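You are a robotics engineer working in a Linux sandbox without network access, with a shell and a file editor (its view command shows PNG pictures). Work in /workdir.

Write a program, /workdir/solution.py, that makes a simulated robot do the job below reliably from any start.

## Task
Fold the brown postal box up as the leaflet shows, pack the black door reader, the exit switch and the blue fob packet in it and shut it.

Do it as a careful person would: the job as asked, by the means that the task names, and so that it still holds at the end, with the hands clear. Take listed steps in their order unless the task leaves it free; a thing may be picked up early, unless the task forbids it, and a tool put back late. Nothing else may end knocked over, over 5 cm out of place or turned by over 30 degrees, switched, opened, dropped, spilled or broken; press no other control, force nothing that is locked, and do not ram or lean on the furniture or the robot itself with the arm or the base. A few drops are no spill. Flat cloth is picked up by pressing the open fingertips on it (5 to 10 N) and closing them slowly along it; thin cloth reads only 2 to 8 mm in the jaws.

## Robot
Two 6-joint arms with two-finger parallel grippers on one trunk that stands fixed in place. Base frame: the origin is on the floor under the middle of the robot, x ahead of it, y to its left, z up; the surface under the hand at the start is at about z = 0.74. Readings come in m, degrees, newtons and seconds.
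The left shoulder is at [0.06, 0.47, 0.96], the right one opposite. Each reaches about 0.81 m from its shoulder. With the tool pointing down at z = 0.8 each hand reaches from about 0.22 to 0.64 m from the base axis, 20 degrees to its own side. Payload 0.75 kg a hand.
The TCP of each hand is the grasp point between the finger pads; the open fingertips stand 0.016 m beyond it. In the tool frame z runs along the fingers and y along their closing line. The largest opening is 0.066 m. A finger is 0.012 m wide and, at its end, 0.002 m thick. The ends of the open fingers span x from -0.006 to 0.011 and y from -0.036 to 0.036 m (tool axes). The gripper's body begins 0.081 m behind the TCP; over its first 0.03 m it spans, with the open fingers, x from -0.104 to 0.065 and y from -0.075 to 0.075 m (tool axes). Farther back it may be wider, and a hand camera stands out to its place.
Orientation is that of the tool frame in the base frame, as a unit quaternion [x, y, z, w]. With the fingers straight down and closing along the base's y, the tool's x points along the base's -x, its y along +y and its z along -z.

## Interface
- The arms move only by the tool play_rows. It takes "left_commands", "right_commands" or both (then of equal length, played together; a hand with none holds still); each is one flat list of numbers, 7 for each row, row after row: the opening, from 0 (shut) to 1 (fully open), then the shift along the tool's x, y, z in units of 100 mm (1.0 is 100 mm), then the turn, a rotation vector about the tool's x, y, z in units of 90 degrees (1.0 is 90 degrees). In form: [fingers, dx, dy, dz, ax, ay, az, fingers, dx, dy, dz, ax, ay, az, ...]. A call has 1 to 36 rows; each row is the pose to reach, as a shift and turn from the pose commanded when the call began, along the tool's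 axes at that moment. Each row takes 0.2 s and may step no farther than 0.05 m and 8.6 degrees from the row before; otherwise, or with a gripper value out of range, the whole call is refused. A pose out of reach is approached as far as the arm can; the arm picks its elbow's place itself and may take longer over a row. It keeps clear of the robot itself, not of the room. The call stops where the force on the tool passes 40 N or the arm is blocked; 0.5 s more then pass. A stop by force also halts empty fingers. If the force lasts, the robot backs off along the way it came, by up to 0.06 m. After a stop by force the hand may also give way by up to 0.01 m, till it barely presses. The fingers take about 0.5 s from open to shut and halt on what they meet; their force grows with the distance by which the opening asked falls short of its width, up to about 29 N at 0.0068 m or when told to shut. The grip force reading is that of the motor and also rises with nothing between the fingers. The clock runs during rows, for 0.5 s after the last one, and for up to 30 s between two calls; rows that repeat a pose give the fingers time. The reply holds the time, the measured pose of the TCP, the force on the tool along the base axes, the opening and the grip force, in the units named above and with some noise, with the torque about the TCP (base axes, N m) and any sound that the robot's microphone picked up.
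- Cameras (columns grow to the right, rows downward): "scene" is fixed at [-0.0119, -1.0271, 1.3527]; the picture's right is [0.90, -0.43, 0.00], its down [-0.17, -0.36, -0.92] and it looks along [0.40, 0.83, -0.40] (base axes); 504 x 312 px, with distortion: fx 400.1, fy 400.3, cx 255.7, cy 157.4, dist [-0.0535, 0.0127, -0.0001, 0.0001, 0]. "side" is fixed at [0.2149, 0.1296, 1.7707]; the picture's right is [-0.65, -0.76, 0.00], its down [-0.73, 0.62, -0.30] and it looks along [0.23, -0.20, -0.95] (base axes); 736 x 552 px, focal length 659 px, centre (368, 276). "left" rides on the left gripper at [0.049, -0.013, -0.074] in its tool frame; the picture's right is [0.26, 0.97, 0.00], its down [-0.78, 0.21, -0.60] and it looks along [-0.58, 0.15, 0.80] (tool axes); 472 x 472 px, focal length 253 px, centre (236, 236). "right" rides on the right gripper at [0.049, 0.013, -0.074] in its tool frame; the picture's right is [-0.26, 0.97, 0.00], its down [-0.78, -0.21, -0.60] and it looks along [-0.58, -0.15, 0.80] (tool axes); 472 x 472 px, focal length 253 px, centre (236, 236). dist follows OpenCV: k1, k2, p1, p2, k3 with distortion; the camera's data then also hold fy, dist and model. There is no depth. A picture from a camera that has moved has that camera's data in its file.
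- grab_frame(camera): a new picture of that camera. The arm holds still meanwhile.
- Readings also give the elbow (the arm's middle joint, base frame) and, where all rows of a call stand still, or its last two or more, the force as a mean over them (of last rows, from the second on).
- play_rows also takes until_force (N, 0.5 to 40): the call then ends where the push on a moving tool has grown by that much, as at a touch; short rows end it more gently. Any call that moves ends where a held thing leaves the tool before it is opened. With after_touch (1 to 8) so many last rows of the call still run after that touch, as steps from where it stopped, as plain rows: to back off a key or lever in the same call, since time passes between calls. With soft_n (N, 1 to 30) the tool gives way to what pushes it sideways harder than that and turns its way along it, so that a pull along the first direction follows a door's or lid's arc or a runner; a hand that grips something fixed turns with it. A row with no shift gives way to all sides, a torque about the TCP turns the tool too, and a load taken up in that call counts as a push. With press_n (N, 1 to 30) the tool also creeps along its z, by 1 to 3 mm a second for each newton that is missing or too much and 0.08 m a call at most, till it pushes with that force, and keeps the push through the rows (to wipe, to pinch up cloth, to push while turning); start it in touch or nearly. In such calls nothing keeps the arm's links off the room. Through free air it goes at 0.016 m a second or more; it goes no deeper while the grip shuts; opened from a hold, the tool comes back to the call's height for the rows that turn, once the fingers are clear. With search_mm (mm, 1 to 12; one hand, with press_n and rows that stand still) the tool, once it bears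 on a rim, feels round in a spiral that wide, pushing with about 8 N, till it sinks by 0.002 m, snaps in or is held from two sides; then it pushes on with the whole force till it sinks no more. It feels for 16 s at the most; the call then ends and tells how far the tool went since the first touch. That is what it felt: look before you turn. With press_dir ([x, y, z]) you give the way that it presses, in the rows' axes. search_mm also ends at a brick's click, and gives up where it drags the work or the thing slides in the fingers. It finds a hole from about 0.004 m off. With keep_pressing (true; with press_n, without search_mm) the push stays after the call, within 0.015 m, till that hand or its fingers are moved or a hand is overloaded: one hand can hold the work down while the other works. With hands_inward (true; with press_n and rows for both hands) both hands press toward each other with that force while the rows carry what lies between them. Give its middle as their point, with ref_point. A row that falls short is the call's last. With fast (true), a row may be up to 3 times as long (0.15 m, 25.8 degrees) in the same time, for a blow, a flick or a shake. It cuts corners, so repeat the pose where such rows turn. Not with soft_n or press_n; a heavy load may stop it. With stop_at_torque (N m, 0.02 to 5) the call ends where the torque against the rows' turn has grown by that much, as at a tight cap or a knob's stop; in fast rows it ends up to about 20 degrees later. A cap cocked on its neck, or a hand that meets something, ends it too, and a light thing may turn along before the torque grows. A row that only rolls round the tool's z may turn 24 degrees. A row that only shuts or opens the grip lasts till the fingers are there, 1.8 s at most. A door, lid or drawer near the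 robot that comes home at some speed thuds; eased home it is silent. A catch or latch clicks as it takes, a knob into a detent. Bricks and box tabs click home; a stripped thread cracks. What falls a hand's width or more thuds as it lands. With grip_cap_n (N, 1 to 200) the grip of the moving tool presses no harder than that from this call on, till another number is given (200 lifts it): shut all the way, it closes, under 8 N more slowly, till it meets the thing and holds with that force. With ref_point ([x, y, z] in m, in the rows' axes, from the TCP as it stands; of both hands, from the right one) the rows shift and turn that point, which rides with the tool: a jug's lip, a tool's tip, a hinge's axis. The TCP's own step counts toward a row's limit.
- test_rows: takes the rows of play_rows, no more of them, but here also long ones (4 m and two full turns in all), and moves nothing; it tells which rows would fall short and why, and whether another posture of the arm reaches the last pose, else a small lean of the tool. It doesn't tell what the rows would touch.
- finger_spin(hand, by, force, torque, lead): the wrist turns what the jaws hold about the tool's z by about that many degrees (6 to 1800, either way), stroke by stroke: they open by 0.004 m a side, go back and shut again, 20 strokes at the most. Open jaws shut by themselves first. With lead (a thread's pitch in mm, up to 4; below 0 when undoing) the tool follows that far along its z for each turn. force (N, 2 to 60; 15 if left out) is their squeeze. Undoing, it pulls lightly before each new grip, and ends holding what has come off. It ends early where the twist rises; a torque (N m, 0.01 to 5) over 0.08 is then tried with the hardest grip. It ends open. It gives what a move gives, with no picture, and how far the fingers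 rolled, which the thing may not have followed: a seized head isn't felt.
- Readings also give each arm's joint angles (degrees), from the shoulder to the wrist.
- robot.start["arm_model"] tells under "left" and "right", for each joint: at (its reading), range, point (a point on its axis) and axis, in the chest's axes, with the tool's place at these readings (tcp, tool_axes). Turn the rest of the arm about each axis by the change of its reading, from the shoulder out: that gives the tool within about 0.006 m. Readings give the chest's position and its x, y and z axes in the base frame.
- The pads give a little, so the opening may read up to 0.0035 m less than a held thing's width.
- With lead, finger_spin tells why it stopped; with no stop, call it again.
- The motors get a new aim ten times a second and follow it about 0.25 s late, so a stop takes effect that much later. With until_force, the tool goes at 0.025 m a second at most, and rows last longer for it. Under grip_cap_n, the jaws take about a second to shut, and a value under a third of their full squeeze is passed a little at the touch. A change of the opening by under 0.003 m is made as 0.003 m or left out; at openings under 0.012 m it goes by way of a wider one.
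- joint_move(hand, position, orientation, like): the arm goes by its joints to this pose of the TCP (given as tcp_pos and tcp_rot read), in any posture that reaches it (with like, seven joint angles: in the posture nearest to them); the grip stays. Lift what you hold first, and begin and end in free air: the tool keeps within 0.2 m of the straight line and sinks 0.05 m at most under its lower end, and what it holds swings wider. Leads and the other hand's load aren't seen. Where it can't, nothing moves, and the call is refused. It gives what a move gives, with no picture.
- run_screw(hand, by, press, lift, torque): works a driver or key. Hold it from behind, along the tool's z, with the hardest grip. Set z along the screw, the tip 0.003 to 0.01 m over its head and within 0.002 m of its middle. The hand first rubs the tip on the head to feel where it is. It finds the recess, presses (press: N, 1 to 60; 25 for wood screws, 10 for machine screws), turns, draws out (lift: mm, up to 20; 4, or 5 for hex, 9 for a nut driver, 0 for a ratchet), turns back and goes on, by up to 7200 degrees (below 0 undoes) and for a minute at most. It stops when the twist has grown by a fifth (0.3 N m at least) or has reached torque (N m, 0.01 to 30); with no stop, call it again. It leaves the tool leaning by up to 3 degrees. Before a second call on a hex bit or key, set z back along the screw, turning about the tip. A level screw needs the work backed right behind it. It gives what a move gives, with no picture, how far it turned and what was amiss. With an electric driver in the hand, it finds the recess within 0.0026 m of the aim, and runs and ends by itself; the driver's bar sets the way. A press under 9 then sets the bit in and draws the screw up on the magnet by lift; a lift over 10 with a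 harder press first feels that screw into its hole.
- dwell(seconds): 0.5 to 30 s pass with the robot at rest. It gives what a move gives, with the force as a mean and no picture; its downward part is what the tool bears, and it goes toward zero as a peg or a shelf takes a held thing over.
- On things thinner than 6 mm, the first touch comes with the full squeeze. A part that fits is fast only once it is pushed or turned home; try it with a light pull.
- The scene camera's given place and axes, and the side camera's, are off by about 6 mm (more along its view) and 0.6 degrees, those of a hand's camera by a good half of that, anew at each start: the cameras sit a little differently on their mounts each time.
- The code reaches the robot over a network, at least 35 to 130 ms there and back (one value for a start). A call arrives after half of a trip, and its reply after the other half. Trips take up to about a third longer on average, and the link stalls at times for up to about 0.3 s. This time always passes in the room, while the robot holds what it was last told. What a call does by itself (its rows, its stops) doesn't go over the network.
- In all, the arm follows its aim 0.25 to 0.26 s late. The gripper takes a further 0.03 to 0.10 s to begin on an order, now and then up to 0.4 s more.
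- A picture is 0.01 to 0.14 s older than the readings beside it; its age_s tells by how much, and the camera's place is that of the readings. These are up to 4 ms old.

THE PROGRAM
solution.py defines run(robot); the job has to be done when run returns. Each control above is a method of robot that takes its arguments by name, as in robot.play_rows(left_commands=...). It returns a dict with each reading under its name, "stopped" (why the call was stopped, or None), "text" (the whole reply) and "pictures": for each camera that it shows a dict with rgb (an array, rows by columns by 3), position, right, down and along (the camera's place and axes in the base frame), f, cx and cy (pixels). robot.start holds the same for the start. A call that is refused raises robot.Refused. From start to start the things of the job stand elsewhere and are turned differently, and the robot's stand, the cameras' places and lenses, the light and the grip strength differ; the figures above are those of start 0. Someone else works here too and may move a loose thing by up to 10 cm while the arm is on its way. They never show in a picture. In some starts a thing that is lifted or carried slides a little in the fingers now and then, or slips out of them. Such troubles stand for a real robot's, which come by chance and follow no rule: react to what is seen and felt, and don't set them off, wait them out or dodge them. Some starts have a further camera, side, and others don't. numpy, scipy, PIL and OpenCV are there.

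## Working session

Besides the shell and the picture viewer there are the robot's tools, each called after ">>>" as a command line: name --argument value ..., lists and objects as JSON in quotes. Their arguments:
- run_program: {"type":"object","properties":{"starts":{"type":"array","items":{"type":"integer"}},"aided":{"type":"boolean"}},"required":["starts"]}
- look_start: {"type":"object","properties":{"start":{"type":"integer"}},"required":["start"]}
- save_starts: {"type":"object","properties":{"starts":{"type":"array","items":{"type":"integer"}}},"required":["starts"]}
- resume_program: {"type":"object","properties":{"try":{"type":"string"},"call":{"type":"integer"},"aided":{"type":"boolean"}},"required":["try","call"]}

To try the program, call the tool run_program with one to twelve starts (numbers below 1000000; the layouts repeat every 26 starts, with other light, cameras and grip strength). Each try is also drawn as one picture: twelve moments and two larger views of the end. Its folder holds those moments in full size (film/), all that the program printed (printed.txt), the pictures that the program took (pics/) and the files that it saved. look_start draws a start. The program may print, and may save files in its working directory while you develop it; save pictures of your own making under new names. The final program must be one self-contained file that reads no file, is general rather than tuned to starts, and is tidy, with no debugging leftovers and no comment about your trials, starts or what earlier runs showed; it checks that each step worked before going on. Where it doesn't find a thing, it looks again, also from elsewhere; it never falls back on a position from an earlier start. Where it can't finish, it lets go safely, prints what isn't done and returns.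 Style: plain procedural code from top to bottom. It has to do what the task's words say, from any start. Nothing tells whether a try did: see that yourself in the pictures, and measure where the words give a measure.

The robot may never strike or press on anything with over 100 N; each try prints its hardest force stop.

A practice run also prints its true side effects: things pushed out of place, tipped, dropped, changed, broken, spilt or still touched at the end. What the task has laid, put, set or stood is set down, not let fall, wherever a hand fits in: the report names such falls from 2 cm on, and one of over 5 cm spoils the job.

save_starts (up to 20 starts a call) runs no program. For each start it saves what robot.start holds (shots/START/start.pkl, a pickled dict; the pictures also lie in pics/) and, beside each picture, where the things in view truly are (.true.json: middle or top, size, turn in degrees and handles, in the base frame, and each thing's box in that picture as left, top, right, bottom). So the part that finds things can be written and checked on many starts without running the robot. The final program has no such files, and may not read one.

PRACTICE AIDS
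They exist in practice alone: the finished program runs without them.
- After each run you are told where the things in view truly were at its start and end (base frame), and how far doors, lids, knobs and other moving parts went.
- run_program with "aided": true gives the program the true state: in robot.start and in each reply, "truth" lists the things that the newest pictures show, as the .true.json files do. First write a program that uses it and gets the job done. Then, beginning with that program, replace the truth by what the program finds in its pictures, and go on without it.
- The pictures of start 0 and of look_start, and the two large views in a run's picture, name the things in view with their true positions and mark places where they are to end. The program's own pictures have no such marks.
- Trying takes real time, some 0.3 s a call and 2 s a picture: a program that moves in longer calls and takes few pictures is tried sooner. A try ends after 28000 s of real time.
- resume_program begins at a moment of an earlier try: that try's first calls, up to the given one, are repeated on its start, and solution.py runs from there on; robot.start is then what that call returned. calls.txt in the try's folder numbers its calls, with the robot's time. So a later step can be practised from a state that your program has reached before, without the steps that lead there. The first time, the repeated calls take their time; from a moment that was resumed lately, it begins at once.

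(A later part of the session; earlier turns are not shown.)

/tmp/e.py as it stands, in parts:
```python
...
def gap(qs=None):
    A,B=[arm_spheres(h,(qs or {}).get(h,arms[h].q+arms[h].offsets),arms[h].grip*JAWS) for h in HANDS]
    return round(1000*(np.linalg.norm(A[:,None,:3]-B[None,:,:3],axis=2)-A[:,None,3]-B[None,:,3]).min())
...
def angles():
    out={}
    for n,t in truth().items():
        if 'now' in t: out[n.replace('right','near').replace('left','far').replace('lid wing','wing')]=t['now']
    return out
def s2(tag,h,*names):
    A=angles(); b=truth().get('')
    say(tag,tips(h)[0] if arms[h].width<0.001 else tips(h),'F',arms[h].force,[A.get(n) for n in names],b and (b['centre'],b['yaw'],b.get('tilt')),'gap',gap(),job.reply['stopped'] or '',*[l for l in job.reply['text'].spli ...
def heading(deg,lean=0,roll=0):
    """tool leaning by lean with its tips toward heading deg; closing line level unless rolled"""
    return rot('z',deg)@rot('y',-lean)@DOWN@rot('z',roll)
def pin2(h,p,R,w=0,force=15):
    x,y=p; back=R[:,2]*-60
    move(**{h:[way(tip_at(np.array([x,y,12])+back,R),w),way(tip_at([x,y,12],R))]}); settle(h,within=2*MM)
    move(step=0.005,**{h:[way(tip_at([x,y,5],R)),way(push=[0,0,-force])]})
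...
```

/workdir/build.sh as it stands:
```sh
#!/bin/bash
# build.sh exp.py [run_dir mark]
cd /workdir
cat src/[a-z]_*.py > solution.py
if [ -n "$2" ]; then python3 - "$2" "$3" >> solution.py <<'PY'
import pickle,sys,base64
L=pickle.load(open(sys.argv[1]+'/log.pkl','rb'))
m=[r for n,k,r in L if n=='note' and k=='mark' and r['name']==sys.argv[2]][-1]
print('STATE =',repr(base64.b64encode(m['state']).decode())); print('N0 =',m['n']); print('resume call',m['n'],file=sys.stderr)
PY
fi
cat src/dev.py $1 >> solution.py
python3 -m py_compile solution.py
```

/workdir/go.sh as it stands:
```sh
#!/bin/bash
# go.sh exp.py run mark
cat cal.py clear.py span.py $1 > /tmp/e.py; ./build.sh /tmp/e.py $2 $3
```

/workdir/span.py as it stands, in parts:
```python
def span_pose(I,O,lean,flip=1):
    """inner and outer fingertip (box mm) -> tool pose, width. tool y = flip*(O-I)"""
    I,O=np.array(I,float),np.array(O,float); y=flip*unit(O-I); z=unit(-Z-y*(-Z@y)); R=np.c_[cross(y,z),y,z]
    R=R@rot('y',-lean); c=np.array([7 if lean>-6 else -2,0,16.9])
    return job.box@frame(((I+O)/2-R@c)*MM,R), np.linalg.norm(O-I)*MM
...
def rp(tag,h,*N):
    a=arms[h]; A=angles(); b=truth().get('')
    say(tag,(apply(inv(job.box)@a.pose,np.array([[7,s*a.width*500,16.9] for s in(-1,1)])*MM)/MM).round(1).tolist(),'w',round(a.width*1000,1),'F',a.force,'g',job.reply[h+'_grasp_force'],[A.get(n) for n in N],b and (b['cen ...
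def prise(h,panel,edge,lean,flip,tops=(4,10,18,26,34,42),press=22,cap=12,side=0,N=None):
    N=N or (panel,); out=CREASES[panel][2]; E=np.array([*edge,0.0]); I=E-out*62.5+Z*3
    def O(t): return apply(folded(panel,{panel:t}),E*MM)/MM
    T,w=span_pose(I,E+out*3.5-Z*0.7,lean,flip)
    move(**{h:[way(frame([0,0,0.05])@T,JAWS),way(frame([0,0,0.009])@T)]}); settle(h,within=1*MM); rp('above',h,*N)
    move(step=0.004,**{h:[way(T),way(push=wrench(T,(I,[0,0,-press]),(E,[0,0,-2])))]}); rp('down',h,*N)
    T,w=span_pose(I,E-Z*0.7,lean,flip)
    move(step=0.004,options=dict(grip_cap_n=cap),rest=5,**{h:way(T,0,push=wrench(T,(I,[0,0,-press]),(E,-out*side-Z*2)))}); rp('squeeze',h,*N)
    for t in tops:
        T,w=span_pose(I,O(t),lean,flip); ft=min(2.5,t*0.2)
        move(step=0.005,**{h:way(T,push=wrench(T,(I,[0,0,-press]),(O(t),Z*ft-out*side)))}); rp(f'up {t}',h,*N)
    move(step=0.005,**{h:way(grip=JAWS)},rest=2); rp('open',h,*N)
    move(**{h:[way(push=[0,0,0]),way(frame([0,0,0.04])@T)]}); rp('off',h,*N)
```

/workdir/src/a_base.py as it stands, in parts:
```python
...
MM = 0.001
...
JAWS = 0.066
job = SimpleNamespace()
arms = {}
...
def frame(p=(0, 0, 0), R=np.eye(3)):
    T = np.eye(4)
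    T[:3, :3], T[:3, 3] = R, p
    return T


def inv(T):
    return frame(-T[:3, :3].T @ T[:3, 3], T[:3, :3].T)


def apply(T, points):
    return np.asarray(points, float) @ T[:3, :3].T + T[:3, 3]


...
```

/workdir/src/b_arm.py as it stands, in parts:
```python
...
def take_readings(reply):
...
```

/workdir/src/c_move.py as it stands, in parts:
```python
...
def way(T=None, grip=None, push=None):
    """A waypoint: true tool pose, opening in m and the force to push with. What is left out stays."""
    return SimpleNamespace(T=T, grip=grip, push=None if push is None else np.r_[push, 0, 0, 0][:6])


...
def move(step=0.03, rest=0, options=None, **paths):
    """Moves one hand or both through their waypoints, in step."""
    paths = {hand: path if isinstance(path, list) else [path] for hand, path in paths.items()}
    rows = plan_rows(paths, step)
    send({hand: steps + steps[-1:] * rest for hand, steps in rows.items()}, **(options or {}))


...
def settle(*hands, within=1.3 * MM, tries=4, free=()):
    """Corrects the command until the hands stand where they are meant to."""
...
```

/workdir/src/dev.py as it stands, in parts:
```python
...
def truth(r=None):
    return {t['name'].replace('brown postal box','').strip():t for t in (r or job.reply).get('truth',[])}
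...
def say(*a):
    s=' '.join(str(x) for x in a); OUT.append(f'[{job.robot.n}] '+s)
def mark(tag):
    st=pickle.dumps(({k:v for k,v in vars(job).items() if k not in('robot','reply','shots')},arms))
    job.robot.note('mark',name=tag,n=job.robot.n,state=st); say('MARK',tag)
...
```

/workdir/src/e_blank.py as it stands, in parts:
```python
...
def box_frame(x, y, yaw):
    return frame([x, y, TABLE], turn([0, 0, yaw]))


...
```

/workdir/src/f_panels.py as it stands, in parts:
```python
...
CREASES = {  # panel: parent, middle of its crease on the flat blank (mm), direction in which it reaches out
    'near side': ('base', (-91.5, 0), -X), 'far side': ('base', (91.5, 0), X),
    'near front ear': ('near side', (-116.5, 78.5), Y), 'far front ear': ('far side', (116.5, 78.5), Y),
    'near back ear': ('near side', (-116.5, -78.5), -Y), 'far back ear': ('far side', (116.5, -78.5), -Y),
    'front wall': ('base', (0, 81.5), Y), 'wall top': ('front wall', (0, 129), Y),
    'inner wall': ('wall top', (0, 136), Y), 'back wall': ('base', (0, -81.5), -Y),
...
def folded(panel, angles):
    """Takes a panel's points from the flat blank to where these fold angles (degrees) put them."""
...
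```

```bash
cd /workdir; cat $(ls -d runs/* | tail -1)/out.txt
```

```text
[31] above [[76.9, 0.9, 11.8], [142.8, 1.0, 8.1]] w 66.0 F [ 6.  -2.3 -2.5] g 0.1 [-0.0] ([0.451, 0.149, 0.742], 180.0, 0) 
[32] down [[77.5, 2.3, 3.5], [141.9, 1.4, 0.1]] w 64.5 F [-12.4   7.3  35.2] g 0.1 [-0.0] ([0.451, 0.149, 0.742], 180.0, 0) 
[33] squeeze [[83.1, 2.4, 3.3], [141.2, 1.7, 0.8]] w 58.1 F [ 4.1  0.2 26.7] g 16.4 [0.2] ([0.453, 0.149, 0.741], 180.0, 0) 
[34] up 10 [[83.1, 2.8, 3.3], [140.4, 2.2, 9.3]] w 57.6 F [10.2 -0.9 21.8] g 15.9 [10.6] ([0.452, 0.149, 0.741], 180.0, 0) 
[35] up 18 [[82.5, 2.6, 3.4], [138.5, 2.2, 15.2]] w 57.2 F [10.8 -2.4 18.9] g 15.4 [18.0] ([0.452, 0.149, 0.741], 180.0, 0) 
[36] up 24 [[88.8, 1.3, 3.0], [100.7, 0.9, 6.1]] w 12.3 F [-4.7  5.9 24.9] g 0.2 [3.6] ([0.455, 0.149, 0.741], 179.0, 0) 
[37] up 30 [[92.3, 0.1, 3.1], [92.3, 0.1, 3.1]] w 0.0 F [-1.4  2.8 22.1] g 3.3 [3.6] ([0.458, 0.148, 0.741], 179.0, 0) 
[38] up 36 [[92.6, 0.2, 3.2], [92.6, 0.2, 3.2]] w 0.0 F [ 1.8  1.2 16.5] g 2.8 [3.6] ([0.458, 0.148, 0.741], 179.0, 0) 
[39] up 42 [[92.3, 0.5, 3.2], [92.3, 0.5, 3.2]] w 0.0 F [ 7.  -1.4 13.7] g 2.4 [3.6] ([0.458, 0.148, 0.741], 179.0, 0) 
[40] open [[76.3, 1.5, 3.8], [131.0, 0.8, 36.3]] w 63.6 F [ 7.3  0.6 21.9] g 0.0 [3.6] ([0.444, 0.147, 0.741], -180.0, 0) 
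[41] off [[69.7, -2.4, 44.3], [126.9, -2.7, 77.3]] w 66.0 F [ 1.9 -1.2 -1.9] g 0.0 [3.6] ([0.441, 0.146, 0.742], -179.0, 0) 
[42] dwell [[69.7, -2.4, 44.3], [126.9, -2.7, 77.3]] w 66.0 F [ 1.9 -1.2 -1.9] g 0.1 [3.6] ([0.441, 0.146, 0.742], -179.0, 0) 
[45] above [[-142.8, 0.5, 8.5], [-76.9, 0.7, 12.0]] w 66.0 F [-1.4  1.5  0.5] g 0.0 [0.0] ([0.441, 0.146, 0.742], -179.0, 0) 
[46] down [[-141.4, -0.7, 2.5], [-76.2, -0.0, 5.8]] w 65.3 F [ 0.4  4.2 39.4] g 0.0 [-0.1] ([0.441, 0.146, 0.742], -179.0, 0) 
[47] squeeze [[-141.9, -1.3, 2.4], [-83.5, -0.7, 4.7]] w 58.5 F [-0.7 -1.   3.1] g 0.3 [-0.0] ([0.441, 0.146, 0.742], -179.0, 0) stopped in row 2 (left hand): the force on the tool passed its limit at 45 N (the readings are from after the stop); the commanded pose is now the measured one
[48] up 10 [[-102.5, 2.2, 2.5], [-102.5, 2.2, 2.5]] w 0.0 F [ 0.4 -2.8 24.2] g 18.6 [0.0] ([0.441, 0.146, 0.742], -180.0, 0) 
[49] up 18 [[-102.9, 2.4, 2.5], [-102.9, 2.4, 2.5]] w 0.0 F [ 2.  -5.  19.1] g 18.7 [0.0] ([0.441, 0.146, 0.742], -180.0, 0) 
[50] up 24 [[-103.0, 2.5, 2.4], [-103.0, 2.5, 2.4]] w 0.0 F [ 1.8 -5.4 18.3] g 18.2 [0.0] ([0.441, 0.147, 0.742], -180.0, 0) 
[51] up 30 [[-103.3, 3.1, 2.6], [-103.3, 3.1, 2.6]] w 0.0 F [ 2.4 -4.9 16.1] g 18.2 [0.0] ([0.441, 0.147, 0.742], 180.0, 0) 
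[52] up 36 [[-103.8, 3.8, 2.8], [-103.8, 3.8, 2.8]] w 0.0 F [ 1.7 -4.7 15.7] g 18.3 [0.0] ([0.44, 0.148, 0.742], 180.0, 0) 
[53] up 42 [[-104.0, 4.4, 2.7], [-104.0, 4.4, 2.7]] w 0.0 F [-0.2 -4.2 14.4] g 18.4 [0.0] ([0.44, 0.149, 0.742], 180.0, 0) 
[54] open [[-132.9, 2.3, 31.0], [-89.9, 2.7, 4.2]] w 50.6 F [-2.9  1.4  0.2] g 0.0 [0.0] ([0.455, 0.147, 0.742], -180.0, 0) stopped in row 1 (left hand): the force on the tool passed its limit at 48 N (the readings are from after the stop); the commanded pose is now the measured one
[55] off [[-130.8, 4.8, 69.7], [-73.9, 4.8, 36.5]] w 65.8 F [-0.2  0.  -1. ] g 0.1 [0.0] ([0.459, 0.147, 0.742], 180.0, 0) 
[56] dwell [[-130.8, 4.8, 69.7], [-73.9, 4.8, 36.5]] w 65.8 F [-0.2  0.  -1. ] g 0.0 [0.0, 3.6] ([0.459, 0.147, 0.742], 180.0, 0) 
[56] MARK far
```

```bash
cd /workdir; python3 - <<'EOF'
s=open('span.py').read()
s=s.replace("rp(f'up {t}',h,*N)","rq(f'up {t}',h,panel,flip)")
s=s.replace("    for t in tops:\n","    rq('0',h,panel,flip)\n    for t in tops:\n        if t<0: job.reply=job.robot.dwell(seconds=-t); take_readings(job.reply); rq('dwell',h,panel,flip); continue\n        if arms[h].width<0.04: break\n")
s+='''
def rq(tag,h,panel,flip):
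    a=arms[h]; t=angles().get(panel); P=apply(inv(job.box)@a.pose,np.array([[7,s*flip*a.width*500,16.9] for s in(-1,1)])*MM)
    say(tag,t,'inner',P[0]/MM,'outer in flap',apply(inv(folded(panel,{panel:t})),P[1])/MM,'w',round(a.width*1000,1),'F',a.force,'M',np.array(job.reply[h+'_moment'])*10,'g',job.reply[h+'_grasp_force'],truth()['']['centre'],job.reply['clock'])
'''
open('span.py','w').write(s)
EOF
cat > e13.py <<'EOF'
def main(robot):
    prise('left','far side',(139.5,0),20,1,tops=(5,10,14,-10,16,17,18,19,20,21,22,23,24,26,28,30),press=20,cap=14,side=2)
    mark('far')
EOF
./go.sh e13.py runs/007_start22 cal
```

```text
resume call 26
```

>>> resume_program --try "runs/007_start22" --call 26 --aided true

```text
start 22: the program ran to its end; ended at 77 s after 15 calls; force stops 0; side effects: none; picture: runs/021_start22/film.png
truly, at the start (base frame, m): brown postal box middle [0.45, 0.15, 0.741], turned -180.0 degrees; black door reader middle [0.512, -0.274, 0.757], turned -86.0 degrees; brown postal box inside top [0.45, 0.148, 0.743], turned -180.0 degrees; exit switch middle [0.427, -0.279, 0.757], turned -86.0 degrees; blue fob packet middle [0.344, -0.284, 0.756], turned -86.0 degrees; brown postal box lid flap middle [0.45, -0.153, 0.741], turned to 0.0 degrees (shut 90.0, open 0.0); order board middle [0.422, -0.279, 0.744], turned -86.0 degrees; brown postal box right back ear middle [0.335, 0.044, 0.741], turned to 0.0 degrees (shut 90.0, open 0.0); brown postal box right side middle [0.334, 0.15, 0.741], turned to 0.0 degrees (shut 90.0, open 0.0); brown postal box back wall middle [0.45, 0.044, 0.741], turned to -0.0 degrees (shut 90.0, open 0.0); brown postal box lid middle [0.45, -0.057, 0.741], turned to 0.0 degrees (shut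 90.0, open 0.0); brown postal box right lid wing middle [0.345, -0.06, 0.741], turned to 0.0 degrees (shut 90.0, open 0.0); brown postal box right front ear middle [0.334, 0.257, 0.741], turned to -0.0 degrees (shut 90.0, open 0.0); brown postal box left lid wing middle [0.555, -0.06, 0.741], turned to 0.0 degrees (shut 90.0, open 0.0); brown postal box front wall middle [0.45, 0.255, 0.741], turned to -0.0 degrees (shut 90.0, open 0.0); brown postal box left back ear middle [0.565, 0.044, 0.741], turned to 0.0 degrees (shut 90.0, open 0.0)
truly, at the end (base frame, m): brown postal box middle [0.44, 0.147, 0.742], turned -179.0 degrees; black door reader middle [0.512, -0.274, 0.757], turned -86.0 degrees; brown postal box inside top [0.44, 0.145, 0.743], turned -179.0 degrees; exit switch middle [0.427, -0.279, 0.757], turned -86.0 degrees; blue fob packet middle [0.344, -0.284, 0.756], turned -86.0 degrees; brown postal box left side middle [0.556, 0.149, 0.742], turned to 0.1 degrees (shut 90.0, open 0.0); brown postal box left back ear middle [0.558, 0.044, 0.742], turned to 0.1 degrees (shut 90.0, open 0.0); brown postal box left front ear middle [0.554, 0.256, 0.742], turned to 0.0 degrees (shut 90.0, open 0.0); brown postal box back wall middle [0.442, 0.041, 0.742], turned to 0.0 degrees (shut 90.0, open 0.0); brown postal box front wall middle [0.438, 0.252, 0.742], turned to 0.0 degrees (shut 90.0, open 0.0); brown postal box wall top middle [0.438, 0.28, 0.742], turned to -0.0 degrees (shut 90.0, open 0.0); brown postal box inner wall middle [0.437, 0.307, 0.742], turned to -0.0 degrees (shut 90.0, open 0.0); brown postal box left lid wing middle [0.55, -0.061, 0.742], turned to 0.0 degrees (shut 90.0, open 0.0); box leaflet middle [0.766, 0.062, 0.873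], turned -92.0 degrees; brown postal box right side middle [0.325, 0.144, 0.742], turned to 0.0 degrees (shut 90.0, open 0.0); order board middle [0.422, -0.279, 0.744], turned -86.0 degrees
truly, parts that move: brown postal box lid flap turns from 90 (shut) to 0 (open) degrees: 0 at the start, 0 to 0 on the way, 0 at the end; brown postal box right back ear turns from 90 (shut) to 0 (open) degrees: 0 at the start, 0 to 0 on the way, 0 at the end; brown postal box right side turns from 90 (shut) to 0 (open) degrees: 0 at the start, 0 to 0 on the way, 0 at the end; brown postal box back wall turns from 90 (shut) to 0 (open) degrees: -0 at the start, -0 to -0 on the way, 0 at the end; brown postal box lid turns from 90 (shut) to 0 (open) degrees: 0 at the start, 0 to 0 on the way, -0 at the end; brown postal box right lid wing turns from 90 (shut) to 0 (open) degrees: 0 at the start, 0 to 0 on the way, 0 at the end; brown postal box right front ear turns from 90 (shut) to 0 (open) degrees: -0 at the start, -0 to -0 on the way, -0 at the end; brown postal box left lid wing turns from 90 (shut) to 0 (open) degrees: 0 at the start, 0 to 0 on the way, 0 at the end
```

```bash
cd /workdir; cat $(ls -d runs/* | tail -1)/out.txt
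```

```text
[31] above [[76.9, 0.9, 11.8], [142.8, 1.0, 8.1]] w 66.0 F [ 6.  -2.3 -2.5] g 0.1 [-0.0] ([0.451, 0.149, 0.742], 180.0, 0) 
[32] down [[77.4, 1.9, 3.5], [141.8, 1.3, 0.1]] w 64.5 F [-8.4  5.3 33.5] g 0.1 [-0.0] ([0.451, 0.149, 0.742], 180.0, 0) 
[33] squeeze [[83.7, 2.4, 3.3], [140.4, 2.0, 0.9]] w 56.8 F [ 9.9 -2.9 19.8] g 11.2 [0.1] ([0.452, 0.149, 0.741], 180.0, 0) 
[33] 0 0.1 inner [83.7  2.4  3.3] outer in flap [140.4   2.    0.8] w 56.8 F [ 9.9 -2.9 19.8] M [ 0.4  5.1 -2.7] g 11.2 [0.452, 0.149, 0.741] 56.5
[34] up 5 4.9 inner [83.2  2.4  3. ] outer in flap [139.8   2.2   0.5] w 56.5 F [ 8.3 -1.4 14.6] M [0.4 4.1 0.7] g 12.3 [0.451, 0.149, 0.741] 57.5
[35] up 10 8.6 inner [83.2  2.7  3.1] outer in flap [138.5   2.5   1.1] w 55.0 F [ 7.2 -0.2 15.2] M [-0.1  4.6  0.7] g 12.7 [0.45, 0.149, 0.741] 59.0
[36] up 14 12.4 inner [83.2  2.8  3.3] outer in flap [138.4   2.5   1.3] w 54.8 F [ 8.5 -1.9 14.4] M [0.1 4.7 0. ] g 12.2 [0.45, 0.149, 0.741] 59.9
[37] dwell 12.4 inner [82.4  3.   3.2] outer in flap [137.6   2.6   1.3] w 54.8 F [ 7.3  0.  14. ] M [0.1 4.4 0.2] g 11.7 [0.449, 0.15, 0.741] 70.5
[38] up 16 14.4 inner [82.2  3.   3.3] outer in flap [137.4   2.7   1.5] w 54.6 F [ 8.5 -1.3 14.1] M [ 0.8  4.7 -1.8] g 11.1 [0.449, 0.15, 0.741] 71.3
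[39] up 17 0.0 inner [87.8  1.4  3.1] outer in flap [111.    0.8   7. ] w 23.5 F [-4.8  3.7 18.5] M [ 1.5  2.9 -0.5] g 1.0 [0.451, 0.149, 0.741] 73.5
[40] open [[75.9, 1.7, 3.2], [139.4, 0.7, 15.5]] w 64.7 F [ 4.5  0.4 15.4] g 0.1 [0.1] ([0.441, 0.147, 0.741], -179.0, 0) 
[41] off [[71.1, -1.0, 42.7], [135.8, -1.8, 54.5]] w 65.8 F [ 0.3  0.1 -1.7] g 0.0 [0.1] ([0.44, 0.147, 0.742], -179.0, 0) 
[41] MARK far
```

```bash
cd /workdir; python3 - <<'EOF'
s=open('span.py').read()
s=s.replace("side=0,N=None","side=0,first=(8,12),N=None")
s=s.replace("(I,[0,0,-press]),(E,[0,0,-2]))","(I,-Z*first[0]),(E,-Z*first[1]))")
s=s.replace("(I,[0,0,-press]),(E,-out*side-Z*2))","(I,-Z*first[0]),(E,-Z*first[1]))")
s=s.replace("T,w=span_pose(I,E-Z*0.7,lean,flip)\n","I=I+out*2.5; T,w=span_pose(I,E-Z*0.7,lean,flip)\n")
s=s.replace("I=E-out*62.5+Z*3","I=E-out*62.5+Z*3")
open('span.py','w').write(s)
EOF
cat > e13.py <<'EOF'
def main(robot):
    prise('left','far side',(139.5,0),20,1,tops=(0,5,10,14,17,20,23,26,30,35,40),press=22,cap=14,side=0)
    mark('far')
EOF
./go.sh e13.py runs/007_start22 cal
```

```text
resume call 26
```

>>> resume_program --try "runs/007_start22" --call 26 --aided true

```text
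start 22: the program ran to its end; ended at 66 s after 14 calls; force stops 0; side effects: none; picture: runs/022_start22/film.png
truly, at the start (base frame, m): brown postal box middle [0.45, 0.15, 0.741], turned -180.0 degrees; black door reader middle [0.512, -0.274, 0.757], turned -86.0 degrees; brown postal box inside top [0.45, 0.148, 0.743], turned -180.0 degrees; exit switch middle [0.427, -0.279, 0.757], turned -86.0 degrees; blue fob packet middle [0.344, -0.284, 0.756], turned -86.0 degrees; brown postal box lid flap middle [0.45, -0.153, 0.741], turned to 0.0 degrees (shut 90.0, open 0.0); order board middle [0.422, -0.279, 0.744], turned -86.0 degrees; brown postal box right back ear middle [0.335, 0.044, 0.741], turned to 0.0 degrees (shut 90.0, open 0.0); brown postal box right side middle [0.334, 0.15, 0.741], turned to 0.0 degrees (shut 90.0, open 0.0); brown postal box back wall middle [0.45, 0.044, 0.741], turned to -0.0 degrees (shut 90.0, open 0.0); brown postal box lid middle [0.45, -0.057, 0.741], turned to 0.0 degrees (shut 90.0, open 0.0); brown postal box right lid wing middle [0.345, -0.06, 0.741], turned to 0.0 degrees (shut 90.0, open 0.0); brown postal box right front ear middle [0.334, 0.257, 0.741], turned to -0.0 degrees (shut 90.0, open 0.0); brown postal box left lid wing middle [0.555, -0.06, 0.741], turned to 0.0 degrees (shut 90.0, open 0.0); brown postal box front wall middle [0.45, 0.255, 0.741], turned to -0.0 degrees (shut 90.0, open 0.0); brown postal box left back ear middle [0.565, 0.044, 0.741], turned to 0.0 degrees (shut 90.0, open 0.0)
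truly, at the end (base frame, m): brown postal box middle [0.432, 0.148, 0.742], turned -178.0 degrees; black door reader middle [0.512, -0.274, 0.757], turned -86.0 degrees; brown postal box inside top [0.432, 0.147, 0.743], turned -178.0 degrees; exit switch middle [0.427, -0.279, 0.757], turned -86.0 degrees; blue fob packet middle [0.344, -0.284, 0.756], turned -86.0 degrees; brown postal box left side middle [0.548, 0.153, 0.742], turned to 0.0 degrees (shut 90.0, open 0.0); brown postal box left back ear middle [0.552, 0.048, 0.742], turned to 0.1 degrees (shut 90.0, open 0.0); brown postal box left front ear middle [0.544, 0.26, 0.742], turned to 0.0 degrees (shut 90.0, open 0.0); brown postal box back wall middle [0.436, 0.043, 0.742], turned to -0.0 degrees (shut 90.0, open 0.0); brown postal box front wall middle [0.428, 0.254, 0.742], turned to 0.0 degrees (shut 90.0, open 0.0); brown postal box wall top middle [0.427, 0.281, 0.742], turned to -0.0 degrees (shut 90.0, open 0.0); brown postal box inner wall middle [0.426, 0.308, 0.742], turned to -0.0 degrees (shut 90.0, open 0.0); brown postal box left lid wing middle [0.546, -0.057, 0.742], turned to 0.0 degrees (shut 90.0, open 0.0); box leaflet middle [0.766, 0.062, 0.873], turned -92.0 degrees; order board middle [0.422, -0.279, 0.744], turned -86.0 degrees; brown postal box lid middle [0.44, -0.058, 0.741], turned to 0.0 degrees (shut 90.0, open 0.0)
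truly, parts that move: brown postal box lid flap turns from 90 (shut) to 0 (open) degrees: 0 at the start, 0 to 0 on the way, 0 at the end; brown postal box right back ear turns from 90 (shut) to 0 (open) degrees: 0 at the start, 0 to 0 on the way, 0 at the end; brown postal box right side turns from 90 (shut) to 0 (open) degrees: 0 at the start, 0 to 0 on the way, 0 at the end; brown postal box back wall turns from 90 (shut) to 0 (open) degrees: -0 at the start, -0 to -0 on the way, -0 at the end; brown postal box lid turns from 90 (shut) to 0 (open) degrees: 0 at the start, 0 to 0 on the way, 0 at the end; brown postal box right lid wing turns from 90 (shut) to 0 (open) degrees: 0 at the start, 0 to 0 on the way, 0 at the end; brown postal box right front ear turns from 90 (shut) to 0 (open) degrees: -0 at the start, -0 to -0 on the way, -0 at the end; brown postal box left lid wing turns from 90 (shut) to 0 (open) degrees: 0 at the start, 0 to 0 on the way, 0 at the end
```

```bash
cd /workdir; cat $(ls -d runs/* | tail -1)/out.txt
```

```text
[31] above [[76.9, 0.9, 11.8], [142.8, 1.0, 8.1]] w 66.0 F [ 6.  -2.3 -2.5] g 0.1 [-0.0] ([0.451, 0.149, 0.742], 180.0, 0) 
[32] down [[77.3, 1.1, 3.9], [142.1, 1.1, 0.1]] w 64.9 F [-5.3  4.1 28.4] g 0.1 [-0.0] ([0.451, 0.149, 0.742], 180.0, 0) 
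[33] squeeze [[90.3, 0.9, 3.6], [141.0, 1.5, 1.0]] w 50.8 F [ 5.7 -2.  19.9] g 10.6 [0.1] ([0.452, 0.149, 0.741], 180.0, 0) 
[33] 0 0.1 inner [90.3  0.9  3.6] outer in flap [141.    1.5   0.9] w 50.8 F [ 5.7 -2.  19.9] M [ 0.1 -0.6 -0.8] g 10.6 [0.452, 0.149, 0.741] 55.8
[34] up 0 0.9 inner [91.2  1.1  3.3] outer in flap [140.6   1.6   0.8] w 49.5 F [ 8.6 -3.6 17.6] M [-0.9  4.5  2.7] g 12.8 [0.452, 0.149, 0.741] 56.8
[35] up 5 4.7 inner [90.5  2.   3.1] outer in flap [139.    2.2   0.7] w 48.4 F [ 7.8 -3.1 17.1] M [-0.1  4.2  2.8] g 12.4 [0.45, 0.15, 0.741] 58.2
[36] up 10 8.3 inner [90.5  2.9  3.3] outer in flap [137.6   3.    1.5] w 46.9 F [ 8.8 -3.3 15.1] M [-0.1  4.2  0.6] g 12.4 [0.449, 0.151, 0.741] 59.7
[37] up 14 11.1 inner [90.6  3.4  3.4] outer in flap [136.9   3.4   2. ] w 46.0 F [ 8.6 -2.2 14.2] M [-0.3  3.7  0.1] g 12.9 [0.448, 0.151, 0.741] 60.9
[38] up 17 0.0 inner [93.1  3.4  2.8] outer in flap [114.8   2.8   6.7] w 22.0 F [-3.6  3.2 20.6] M [1.2 2.1 0.7] g 0.8 [0.449, 0.151, 0.742] 62.4
[39] open [[82.0, 6.9, 2.8], [145.4, 6.3, 16.1]] w 64.7 F [ 4.1  0.3 15.8] g 0.0 [0.0] ([0.439, 0.149, 0.742], -179.0, 0) 
[40] off [[72.5, -1.4, 43.1], [137.4, -2.1, 55.2]] w 66.0 F [ 1.5 -0.6 -1.7] g 0.0 [0.0] ([0.432, 0.148, 0.742], -178.0, 0) 
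[40] MARK far
```

```bash
cd /workdir; python3 - <<'EOF'
s=open('span.py').read()
s=s.replace("I=I+out*2.5; T,w=span_pose(I,E-Z*0.7,lean,flip)\n","I=I+out*1.0; T,w=span_pose(I,E-Z*0.7,lean,flip)\n")
open('span.py','w').write(s)
EOF
cat > e13.py <<'EOF'
def main(robot):
    prise('left','far side',(139.5,0),20,1,tops=(4,10,15,20,24,28,32,36,40),press=31,cap=10,side=2,first=(20,2))
    mark('far')
EOF
./go.sh e13.py runs/007_start22 cal
```

```text
resume call 26
```

>>> resume_program --try "runs/007_start22" --call 26 --aided true

```text
start 22: the program ran to its end; ended at 72 s after 18 calls; force stops 0; side effects: none; picture: runs/023_start22/film.png
truly, at the start (base frame, m): brown postal box middle [0.45, 0.15, 0.741], turned -180.0 degrees; black door reader middle [0.512, -0.274, 0.757], turned -86.0 degrees; brown postal box inside top [0.45, 0.148, 0.743], turned -180.0 degrees; exit switch middle [0.427, -0.279, 0.757], turned -86.0 degrees; blue fob packet middle [0.344, -0.284, 0.756], turned -86.0 degrees; brown postal box lid flap middle [0.45, -0.153, 0.741], turned to 0.0 degrees (shut 90.0, open 0.0); order board middle [0.422, -0.279, 0.744], turned -86.0 degrees; brown postal box right back ear middle [0.335, 0.044, 0.741], turned to 0.0 degrees (shut 90.0, open 0.0); brown postal box right side middle [0.334, 0.15, 0.741], turned to 0.0 degrees (shut 90.0, open 0.0); brown postal box back wall middle [0.45, 0.044, 0.741], turned to -0.0 degrees (shut 90.0, open 0.0); brown postal box lid middle [0.45, -0.057, 0.741], turned to 0.0 degrees (shut 90.0, open 0.0); brown postal box right lid wing middle [0.345, -0.06, 0.741], turned to 0.0 degrees (shut 90.0, open 0.0); brown postal box right front ear middle [0.334, 0.257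, 0.741], turned to -0.0 degrees (shut 90.0, open 0.0); brown postal box left lid wing middle [0.555, -0.06, 0.741], turned to 0.0 degrees (shut 90.0, open 0.0); brown postal box front wall middle [0.45, 0.255, 0.741], turned to -0.0 degrees (shut 90.0, open 0.0); brown postal box left back ear middle [0.565, 0.044, 0.741], turned to 0.0 degrees (shut 90.0, open 0.0)
truly, at the end (base frame, m): brown postal box middle [0.445, 0.149, 0.742], turned -180.0 degrees; black door reader middle [0.512, -0.274, 0.757], turned -86.0 degrees; brown postal box inside top [0.445, 0.148, 0.743], turned -180.0 degrees; exit switch middle [0.427, -0.279, 0.757], turned -86.0 degrees; blue fob packet middle [0.344, -0.284, 0.756], turned -86.0 degrees; brown postal box left side middle [0.56, 0.149, 0.748], turned to 14.8 degrees (shut 90.0, open 0.0); brown postal box left back ear middle [0.56, 0.044, 0.748], turned to 0.0 degrees (shut 90.0, open 0.0); brown postal box left front ear middle [0.56, 0.257, 0.748], turned to 0.0 degrees (shut 90.0, open 0.0); brown postal box back wall middle [0.445, 0.043, 0.741], turned to -0.0 degrees (shut 90.0, open 0.0); brown postal box front wall middle [0.445, 0.255, 0.742], turned to 0.0 degrees (shut 90.0, open 0.0); brown postal box wall top middle [0.445, 0.282, 0.742], turned to -0.0 degrees (shut 90.0, open 0.0); brown postal box inner wall middle [0.445, 0.309, 0.742], turned to -0.0 degrees (shut 90.0, open 0.0); brown postal box left lid wing middle [0.551, -0.06, 0.742], turned to 0.0 degrees (shut 90.0, open 0.0); brown postal box right side middle [0.33, 0.149, 0.742], turned to 0.0 degrees (shut 90.0, open 0.0); box leaflet middle [0.766, 0.062, 0.873], turned -92.0 degrees; order board middle [0.422, -0.279, 0.744], turned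 -86.0 degrees
truly, parts that move: brown postal box lid flap turns from 90 (shut) to 0 (open) degrees: 0 at the start, 0 to 0 on the way, 0 at the end; brown postal box right back ear turns from 90 (shut) to 0 (open) degrees: 0 at the start, 0 to 0 on the way, 0 at the end; brown postal box right side turns from 90 (shut) to 0 (open) degrees: 0 at the start, 0 to 0 on the way, 0 at the end; brown postal box back wall turns from 90 (shut) to 0 (open) degrees: -0 at the start, -0 to 0.1 on the way, -0 at the end; brown postal box lid turns from 90 (shut) to 0 (open) degrees: 0 at the start, -0.1 to 0 on the way, -0.1 at the end; brown postal box right lid wing turns from 90 (shut) to 0 (open) degrees: 0 at the start, 0 to 0 on the way, 0 at the end; brown postal box right front ear turns from 90 (shut) to 0 (open) degrees: -0 at the start, -0 to -0 on the way, -0 at the end; brown postal box left lid wing turns from 90 (shut) to 0 (open) degrees: 0 at the start, 0 to 0 on the way, 0 at the end
```

```bash
cd /workdir; cat $(ls -d runs/* | tail -1)/out.txt
```

```text
[31] above [[76.9, 0.9, 11.8], [142.8, 1.0, 8.1]] w 66.0 F [ 6.  -2.3 -2.5] g 0.1 [-0.0] ([0.451, 0.149, 0.742], 180.0, 0) 
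[32] down [[77.4, 1.9, 3.5], [141.8, 1.3, 0.1]] w 64.5 F [-8.4  5.3 33.5] g 0.1 [-0.0] ([0.451, 0.149, 0.742], 180.0, 0) 
[33] squeeze [[82.8, 2.2, 3.3], [141.1, 1.6, 0.8]] w 58.3 F [ 5.8 -2.7 17.2] g 8.2 [0.0] ([0.452, 0.149, 0.741], 180.0, 0) 
[33] 0 0.0 inner [82.8  2.2  3.3] outer in flap [141.1   1.6   0.8] w 58.3 F [ 5.8 -2.7 17.2] M [ 0.1 -0.5 -0.7] g 8.2 [0.452, 0.149, 0.741] 56.0
[34] up 4 4.2 inner [82.9  2.5  3.3] outer in flap [141.    2.1   0.5] w 58.1 F [ 7.9 -0.3 32.7] M [ 0.6 10.3 -0.1] g 9.2 [0.452, 0.149, 0.741] 57.7
[35] up 10 9.8 inner [83.1  2.5  3.2] outer in flap [140.9   2.1   0.2] w 57.6 F [ 7.8 -1.2 31.6] M [1.6 9.8 0. ] g 8.5 [0.452, 0.149, 0.741] 58.9
[36] up 15 15.1 inner [83.1  2.4  3.3] outer in flap [140.8   2.1   0.1] w 57.2 F [ 8.  -1.1 30.4] M [ 1.2  9.8 -0.5] g 9.7 [0.452, 0.149, 0.741] 60.4
[37] up 20 19.6 inner [83.1  2.6  3.6] outer in flap [141.    2.3   0.1] w 57.0 F [ 8.5 -0.4 30.1] M [ 0.5  9.2 -0.5] g 8.6 [0.452, 0.149, 0.741] 61.4
[38] up 24 23.2 inner [83.1  2.7  3.6] outer in flap [141.    2.4  -0.1] w 56.8 F [ 6.6 -1.4 31.3] M [0.6 9.1 0.3] g 7.7 [0.452, 0.149, 0.741] 62.3
[39] up 28 27.2 inner [83.1  2.9  3.6] outer in flap [140.8   2.7  -0.3] w 56.3 F [ 8.  -1.8 28.5] M [ 1.2  7.5 -0.1] g 8.9 [0.452, 0.149, 0.741] 63.3
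[40] up 32 30.9 inner [82.8  2.7  3.8] outer in flap [140.6   2.3  -0. ] w 55.9 F [ 7.1 -0.7 30.7] M [0.9 7.  0.2] g 9.2 [0.452, 0.149, 0.741] 64.8
[41] up 36 34.6 inner [83.   2.7  3.7] outer in flap [140.5   2.5  -0.4] w 55.4 F [ 8.6 -1.3 29.2] M [ 0.9  5.9 -0.2] g 8.2 [0.452, 0.149, 0.741] 65.8
[42] up 40 39.2 inner [82.9  3.   3.7] outer in flap [140.4   2.8  -0.6] w 55.0 F [ 8.9 -1.3 28. ] M [ 1.2  4.5 -0.6] g 8.6 [0.452, 0.149, 0.741] 67.3
[43] open [[81.5, 3.3, 4.0], [135.7, 3.3, 35.2]] w 62.5 F [11.1 -1.5 28.8] g 0.1 [14.8] ([0.451, 0.149, 0.741], 180.0, 0) 
[44] off [[73.0, -1.0, 43.6], [130.8, -1.4, 75.4]] w 66.0 F [ 0.1  0.4 -2.8] g 0.0 [14.8] ([0.445, 0.149, 0.742], -180.0, 0) 
[44] MARK far
```

```bash
cd /workdir
cat >> span.py <<'EOF'
def rebox():
    b=truth()['']; job.box=box_frame(b['centre'][0],b['centre'][1],np.radians((b['yaw']+360)%360-180))
def vertex_at(p,R,c): return job.box@frame(np.array(p)*MM-R@(np.array(c)*MM),R)
def sweep_point(panel,edge,t,A={},over=9):
    """fingertip place and push for driving a flap with an upright pad"""
    out=CREASES[panel][2]; F=folded(panel,{**A,panel:t}); E=np.array([*edge,0.0])
    corner=apply(F,E*MM)/MM; n=F[:3,:3]@Z; u=F[:3,:3]@out
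    p=corner-Z*over if t<90 else corner-u*over
    return p, n*4-u*np.interp(t,[30,60],[4,0])
EOF
cat > e14.py <<'EOF'
def main(robot):
    rebox(); h='left'; R=heading(-90,25); N='far side'; c=(7,33,16.9)
    pin2('right',(0,-55),heading(58,42),0,22); s2('pin','right')
    cur=angles()[N]
    for top in (60,90,120,145,165):
        p,f=sweep_point(N,(139.5,30),cur); p=p+[6,0,0]
        move(left=[way(vertex_at([p[0],p[1],75],R,c),JAWS),way(vertex_at(p+Z*3,R,c))]); settle(h,within=2*MM)
        path=[]
        for t in np.linspace(cur,top,int((top-cur)/6)+2):
            p,f=sweep_point(N,(139.5,30),t); path.append(way(vertex_at(p,R,c),push=f))
        move(left=path,step=0.006); rp(f'at {top}',h,N); say(gap())
        if top==90:
            for k in range(3): take_readings(robot.dwell(seconds=3)); rp('hold',h,N)
        back=[way(vertex_at(sweep_point(N,(139.5,30),t)[0],R,c),push=[0,0,0]) for t in np.linspace(top,max(top-70,25),8)]
        p=sweep_point(N,(139.5,30),max(top-70,25))[0]
        move(left=back+[way(vertex_at([p[0]+15,p[1],p[2]],R,c)),way(vertex_at([p[0]+15,p[1],75],R,c))],step=0.01); rp('off',h,N)
        take_readings(robot.dwell(seconds=10)); rp('dwell',h,N)
        cur=angles()[N]
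    mark('far')
EOF
./go.sh e14.py runs/023_start22 far
```

```text
resume call 44
```

>>> resume_program --try "runs/023_start22" --call 44 --aided true

```text
start 22: the program ran to its end; ended at 201 s after 41 calls; force stops 0; side effects: kitbox is still touched; picture: runs/024_start22/film.png
truly, at the start (base frame, m): brown postal box middle [0.45, 0.15, 0.741], turned -180.0 degrees; black door reader middle [0.512, -0.274, 0.757], turned -86.0 degrees; brown postal box inside top [0.45, 0.148, 0.743], turned -180.0 degrees; exit switch middle [0.427, -0.279, 0.757], turned -86.0 degrees; blue fob packet middle [0.344, -0.284, 0.756], turned -86.0 degrees; brown postal box lid flap middle [0.45, -0.153, 0.741], turned to 0.0 degrees (shut 90.0, open 0.0); order board middle [0.422, -0.279, 0.744], turned -86.0 degrees; brown postal box right back ear middle [0.335, 0.044, 0.741], turned to 0.0 degrees (shut 90.0, open 0.0); brown postal box right side middle [0.334, 0.15, 0.741], turned to 0.0 degrees (shut 90.0, open 0.0); brown postal box back wall middle [0.45, 0.044, 0.741], turned to -0.0 degrees (shut 90.0, open 0.0); brown postal box lid middle [0.45, -0.057, 0.741], turned to 0.0 degrees (shut 90.0, open 0.0); brown postal box right lid wing middle [0.345, -0.06, 0.741], turned to 0.0 degrees (shut 90.0, open 0.0); brown postal box right front ear middle [0.334, 0.257, 0.741], turned to -0.0 degrees (shut 90.0, open 0.0); brown postal box left lid wing middle [0.555, -0.06, 0.741], turned to 0.0 degrees (shut 90.0, open 0.0); brown postal box front wall middle [0.45, 0.255, 0.741], turned to -0.0 degrees (shut 90.0, open 0.0); brown postal box left back ear middle [0.565, 0.044, 0.741], turned to 0.0 degrees (shut 90.0, open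 0.0)
truly, at the end (base frame, m): brown postal box middle [0.447, 0.154, 0.741], turned -179.0 degrees; black door reader middle [0.512, -0.274, 0.757], turned -86.0 degrees; brown postal box inside top [0.447, 0.152, 0.743], turned -179.0 degrees; exit switch middle [0.427, -0.279, 0.757], turned -86.0 degrees; blue fob packet middle [0.344, -0.284, 0.756], turned -86.0 degrees; brown postal box back wall middle [0.448, 0.048, 0.742], turned to 0.0 degrees (shut 90.0, open 0.0); brown postal box left side middle [0.542, 0.156, 0.765], turned to 81.2 degrees (shut 90.0, open 0.0); brown postal box right back ear middle [0.333, 0.047, 0.742], turned to 0.0 degrees (shut 90.0, open 0.0); brown postal box left front ear middle [0.545, 0.263, 0.764], turned to -10.6 degrees (shut 90.0, open 0.0); brown postal box left back ear middle [0.548, 0.051, 0.764], turned to -10.6 degrees (shut 90.0, open 0.0); brown postal box right side middle [0.331, 0.152, 0.742], turned to 0.0 degrees (shut 90.0, open 0.0); brown postal box front wall middle [0.445, 0.26, 0.742], turned to 0.0 degrees (shut 90.0, open 0.0); brown postal box lid middle [0.45, -0.052, 0.742], turned to -0.0 degrees (shut 90.0, open 0.0); brown postal box wall top middle [0.444, 0.287, 0.742], turned to -0.0 degrees (shut 90.0, open 0.0); brown postal box inner wall middle [0.444, 0.314, 0.742], turned to -0.0 degrees (shut 90.0, open 0.0); brown postal box right lid wing middle [0.345, -0.057, 0.742], turned to 0.0 degrees (shut 90.0, open 0.0)
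truly, parts that move: brown postal box lid flap turns from 90 (shut) to 0 (open) degrees: 0 at the start, 0 to 0 on the way, 0 at the end; brown postal box right back ear turns from 90 (shut) to 0 (open) degrees: 0 at the start, 0 to 0 on the way, 0 at the end; brown postal box right side turns from 90 (shut) to 0 (open) degrees: 0 at the start, 0 to 0 on the way, 0 at the end; brown postal box back wall turns from 90 (shut) to 0 (open) degrees: -0 at the start, -0 to 0.1 on the way, 0 at the end; brown postal box lid turns from 90 (shut) to 0 (open) degrees: 0 at the start, -0.1 to 0 on the way, -0 at the end; brown postal box right lid wing turns from 90 (shut) to 0 (open) degrees: 0 at the start, 0 to 0 on the way, 0 at the end; brown postal box right front ear turns from 90 (shut) to 0 (open) degrees: -0 at the start, -0 to -0 on the way, 0 at the end; brown postal box left lid wing turns from 90 (shut) to 0 (open) degrees: 0 at the start, 0 to 0 on the way, 0 at the end
```

```bash
cd /workdir; cat $(ls -d runs/* | tail -1)/out.txt
```

```text
[47] pin [1.8, -51.6, 7.3] F [-2.6 -4.4 30.8] [] ([0.446, 0.151, 0.741], 180.0, 0) gap 8 
[52] at 60 [[40.7, 20.8, 30.0], [106.7, 19.0, 29.0]] w 66.0 F [ 3.4 -2.2 -1.7] g 0.1 [10.6] ([0.447, 0.152, 0.741], -180.0, 0) 
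[52] 45
[53] off [[79.8, 28.6, 67.6], [145.8, 27.9, 66.9]] w 66.0 F [-0.1  0.8 -1.7] g 0.0 [10.6] ([0.447, 0.152, 0.741], -180.0, 0) 
[54] dwell [[82.2, 29.6, 71.7], [148.2, 29.1, 71.3]] w 66.0 F [-0.6  0.4 -0.9] g 0.1 [10.7] ([0.447, 0.152, 0.741], -180.0, 0) 
[60] at 90 [[19.7, 31.1, 31.5], [85.6, 30.7, 30.2]] w 66.0 F [ 3.6 -1.2 -1.8] g 0.0 [7.6] ([0.447, 0.153, 0.741], -180.0, 0) 
[60] 36
[61] hold [[19.3, 30.9, 31.8], [85.2, 30.5, 30.5]] w 66.0 F [ 2.2 -1.5 -0.2] g 0.1 [7.6] ([0.447, 0.153, 0.741], -180.0, 0) 
[62] hold [[19.1, 30.7, 32.3], [85.1, 30.1, 31.0]] w 66.0 F [ 2.4 -1.1 -1.1] g 0.0 [7.6] ([0.447, 0.153, 0.741], -180.0, 0) 
[63] hold [[18.9, 30.4, 32.6], [84.9, 29.9, 31.3]] w 66.0 F [ 2.5 -1.2 -0.4] g 0.1 [7.6] ([0.447, 0.153, 0.741], -180.0, 0) 
[64] off [[86.4, 38.2, 63.4], [152.4, 38.8, 62.5]] w 66.0 F [ 0.7 -0.5 -1.9] g 0.0 [7.8] ([0.447, 0.153, 0.741], -180.0, 0) 
[65] dwell [[88.5, 38.6, 67.1], [154.5, 39.3, 66.7]] w 66.0 F [ 2.  -0.3 -1.5] g 0.0 [7.8] ([0.447, 0.153, 0.741], -180.0, 0) 
[71] at 120 [[3.9, 25.1, 29.9], [69.9, 24.4, 30.2]] w 66.0 F [12.4 -2.7  1.9] g 0.6 [138.1] ([0.447, 0.154, 0.741], -179.0, 0) 
[71] 21
[72] off [[58.6, 22.9, 56.7], [124.6, 21.1, 54.9]] w 66.0 F [ 0.1 -1.  -1. ] g 0.3 [73.0] ([0.446, 0.154, 0.741], -179.0, 0) 
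[73] dwell [[60.6, 22.9, 60.9], [126.5, 21.2, 59.6]] w 66.0 F [ 1.4 -1.1 -1.3] g 0.0 [73.0] ([0.446, 0.154, 0.741], -179.0, 0) 
[77] at 145 [[-13.4, 27.2, 22.1], [52.6, 25.9, 21.2]] w 66.0 F [ 2.9 -0.6 -1.2] g 0.1 [66.2] ([0.447, 0.154, 0.741], -179.0, 0) 
[77] 12
[78] off [[53.8, 31.0, 73.7], [119.8, 30.6, 73.9]] w 66.0 F [-0.7 -0.1 -1.3] g 0.0 [62.2] ([0.447, 0.154, 0.741], -179.0, 0) 
[79] dwell [[55.5, 31.2, 78.0], [121.5, 30.8, 78.4]] w 66.0 F [-1.2 -0.3 -0.8] g 0.0 [62.2] ([0.447, 0.154, 0.741], -179.0, 0) 
[83] at 165 [[-1.8, 28.0, 25.6], [64.2, 28.3, 27.8]] w 66.0 F [ 2.8  1.3 17.5] g 0.4 [145.4] ([0.446, 0.154, 0.741], -179.0, 0) 
[83] 20
[84] off [[34.1, 31.0, 71.5], [100.1, 30.3, 71.0]] w 66.0 F [ 0.3  0.1 -1.3] g 0.0 [81.2] ([0.446, 0.154, 0.741], -179.0, 0) 
[85] dwell [[36.4, 31.2, 76.6], [102.4, 30.7, 76.4]] w 66.0 F [ 0.3  0.1 -1.2] g 0.2 [81.2] ([0.447, 0.154, 0.741], -179.0, 0) 
[85] MARK far
```

```bash
cd /workdir
python3 - <<'EOF'
s=open('span.py').read()
s=s.replace("return p, n*4-u*np.interp(t,[30,60],[4,0])","return p, n*np.interp(t,[15,90],[2,6])-u*np.interp(t,[30,70],[8,0])")
s+='''
def sweep(h,panel,edge,cur,top,R,c,hold=0,A={},scale=1):
    out=CREASES[panel][2]
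    p,f=sweep_point(panel,edge,cur,A); p[2]=max(p[2],2.5)
    move(**{h:[way(vertex_at([*(p+out*8)[:2],75],R,c),JAWS),way(vertex_at(p+out*8+Z*2,R,c))]}); settle(h,within=2*MM)
    path=[way(vertex_at(p,R,c)),way(push=-out*(8 if cur<45 else 3)*scale),way()]
    for t in np.linspace(cur,top,int((top-cur)/6)+2)[1:]:
        p,f=sweep_point(panel,edge,t,A); path.append(way(vertex_at(p,R,c),push=f*scale))
    move(step=0.006,**{h:path}); rp(f'at {top}',h,panel)
    for k in range(hold): take_readings(job.robot.dwell(seconds=30)); rp('hold',h,panel)
    low=0.6*(top-15)-8
    back=[way(vertex_at(sweep_point(panel,edge,t,A)[0],R,c),push=[0,0,0]) for t in np.linspace(top,low,8)]
    p=sweep_point(panel,edge,low,A)[0]+out*8
    move(step=0.01,**{h:back+[way(vertex_at(p,R,c)),way(vertex_at([p[0],p[1],75],R,c))]}); rp('off',h,panel)
    return angles()[panel]
'''
open('span.py','w').write(s)
EOF
cat > e14.py <<'EOF'
def main(robot):
    rebox(); h='left'; R=heading(-90,25); N='far side'; c=(7,33,16.9)
    pin2('right',(0,-60),heading(58,42),0,20); s2('pin','right'); rebox()
    cur=angles()[N]
    for top,hold in ((90,0),(90,0),(90,3),(115,0),(115,0)):
        cur=sweep(h,N,(139.5,30),cur,top,R,c,hold); say(angles())
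    mark('far')
EOF
./go.sh e14.py runs/023_start22 far
```

```text
resume call 44
```

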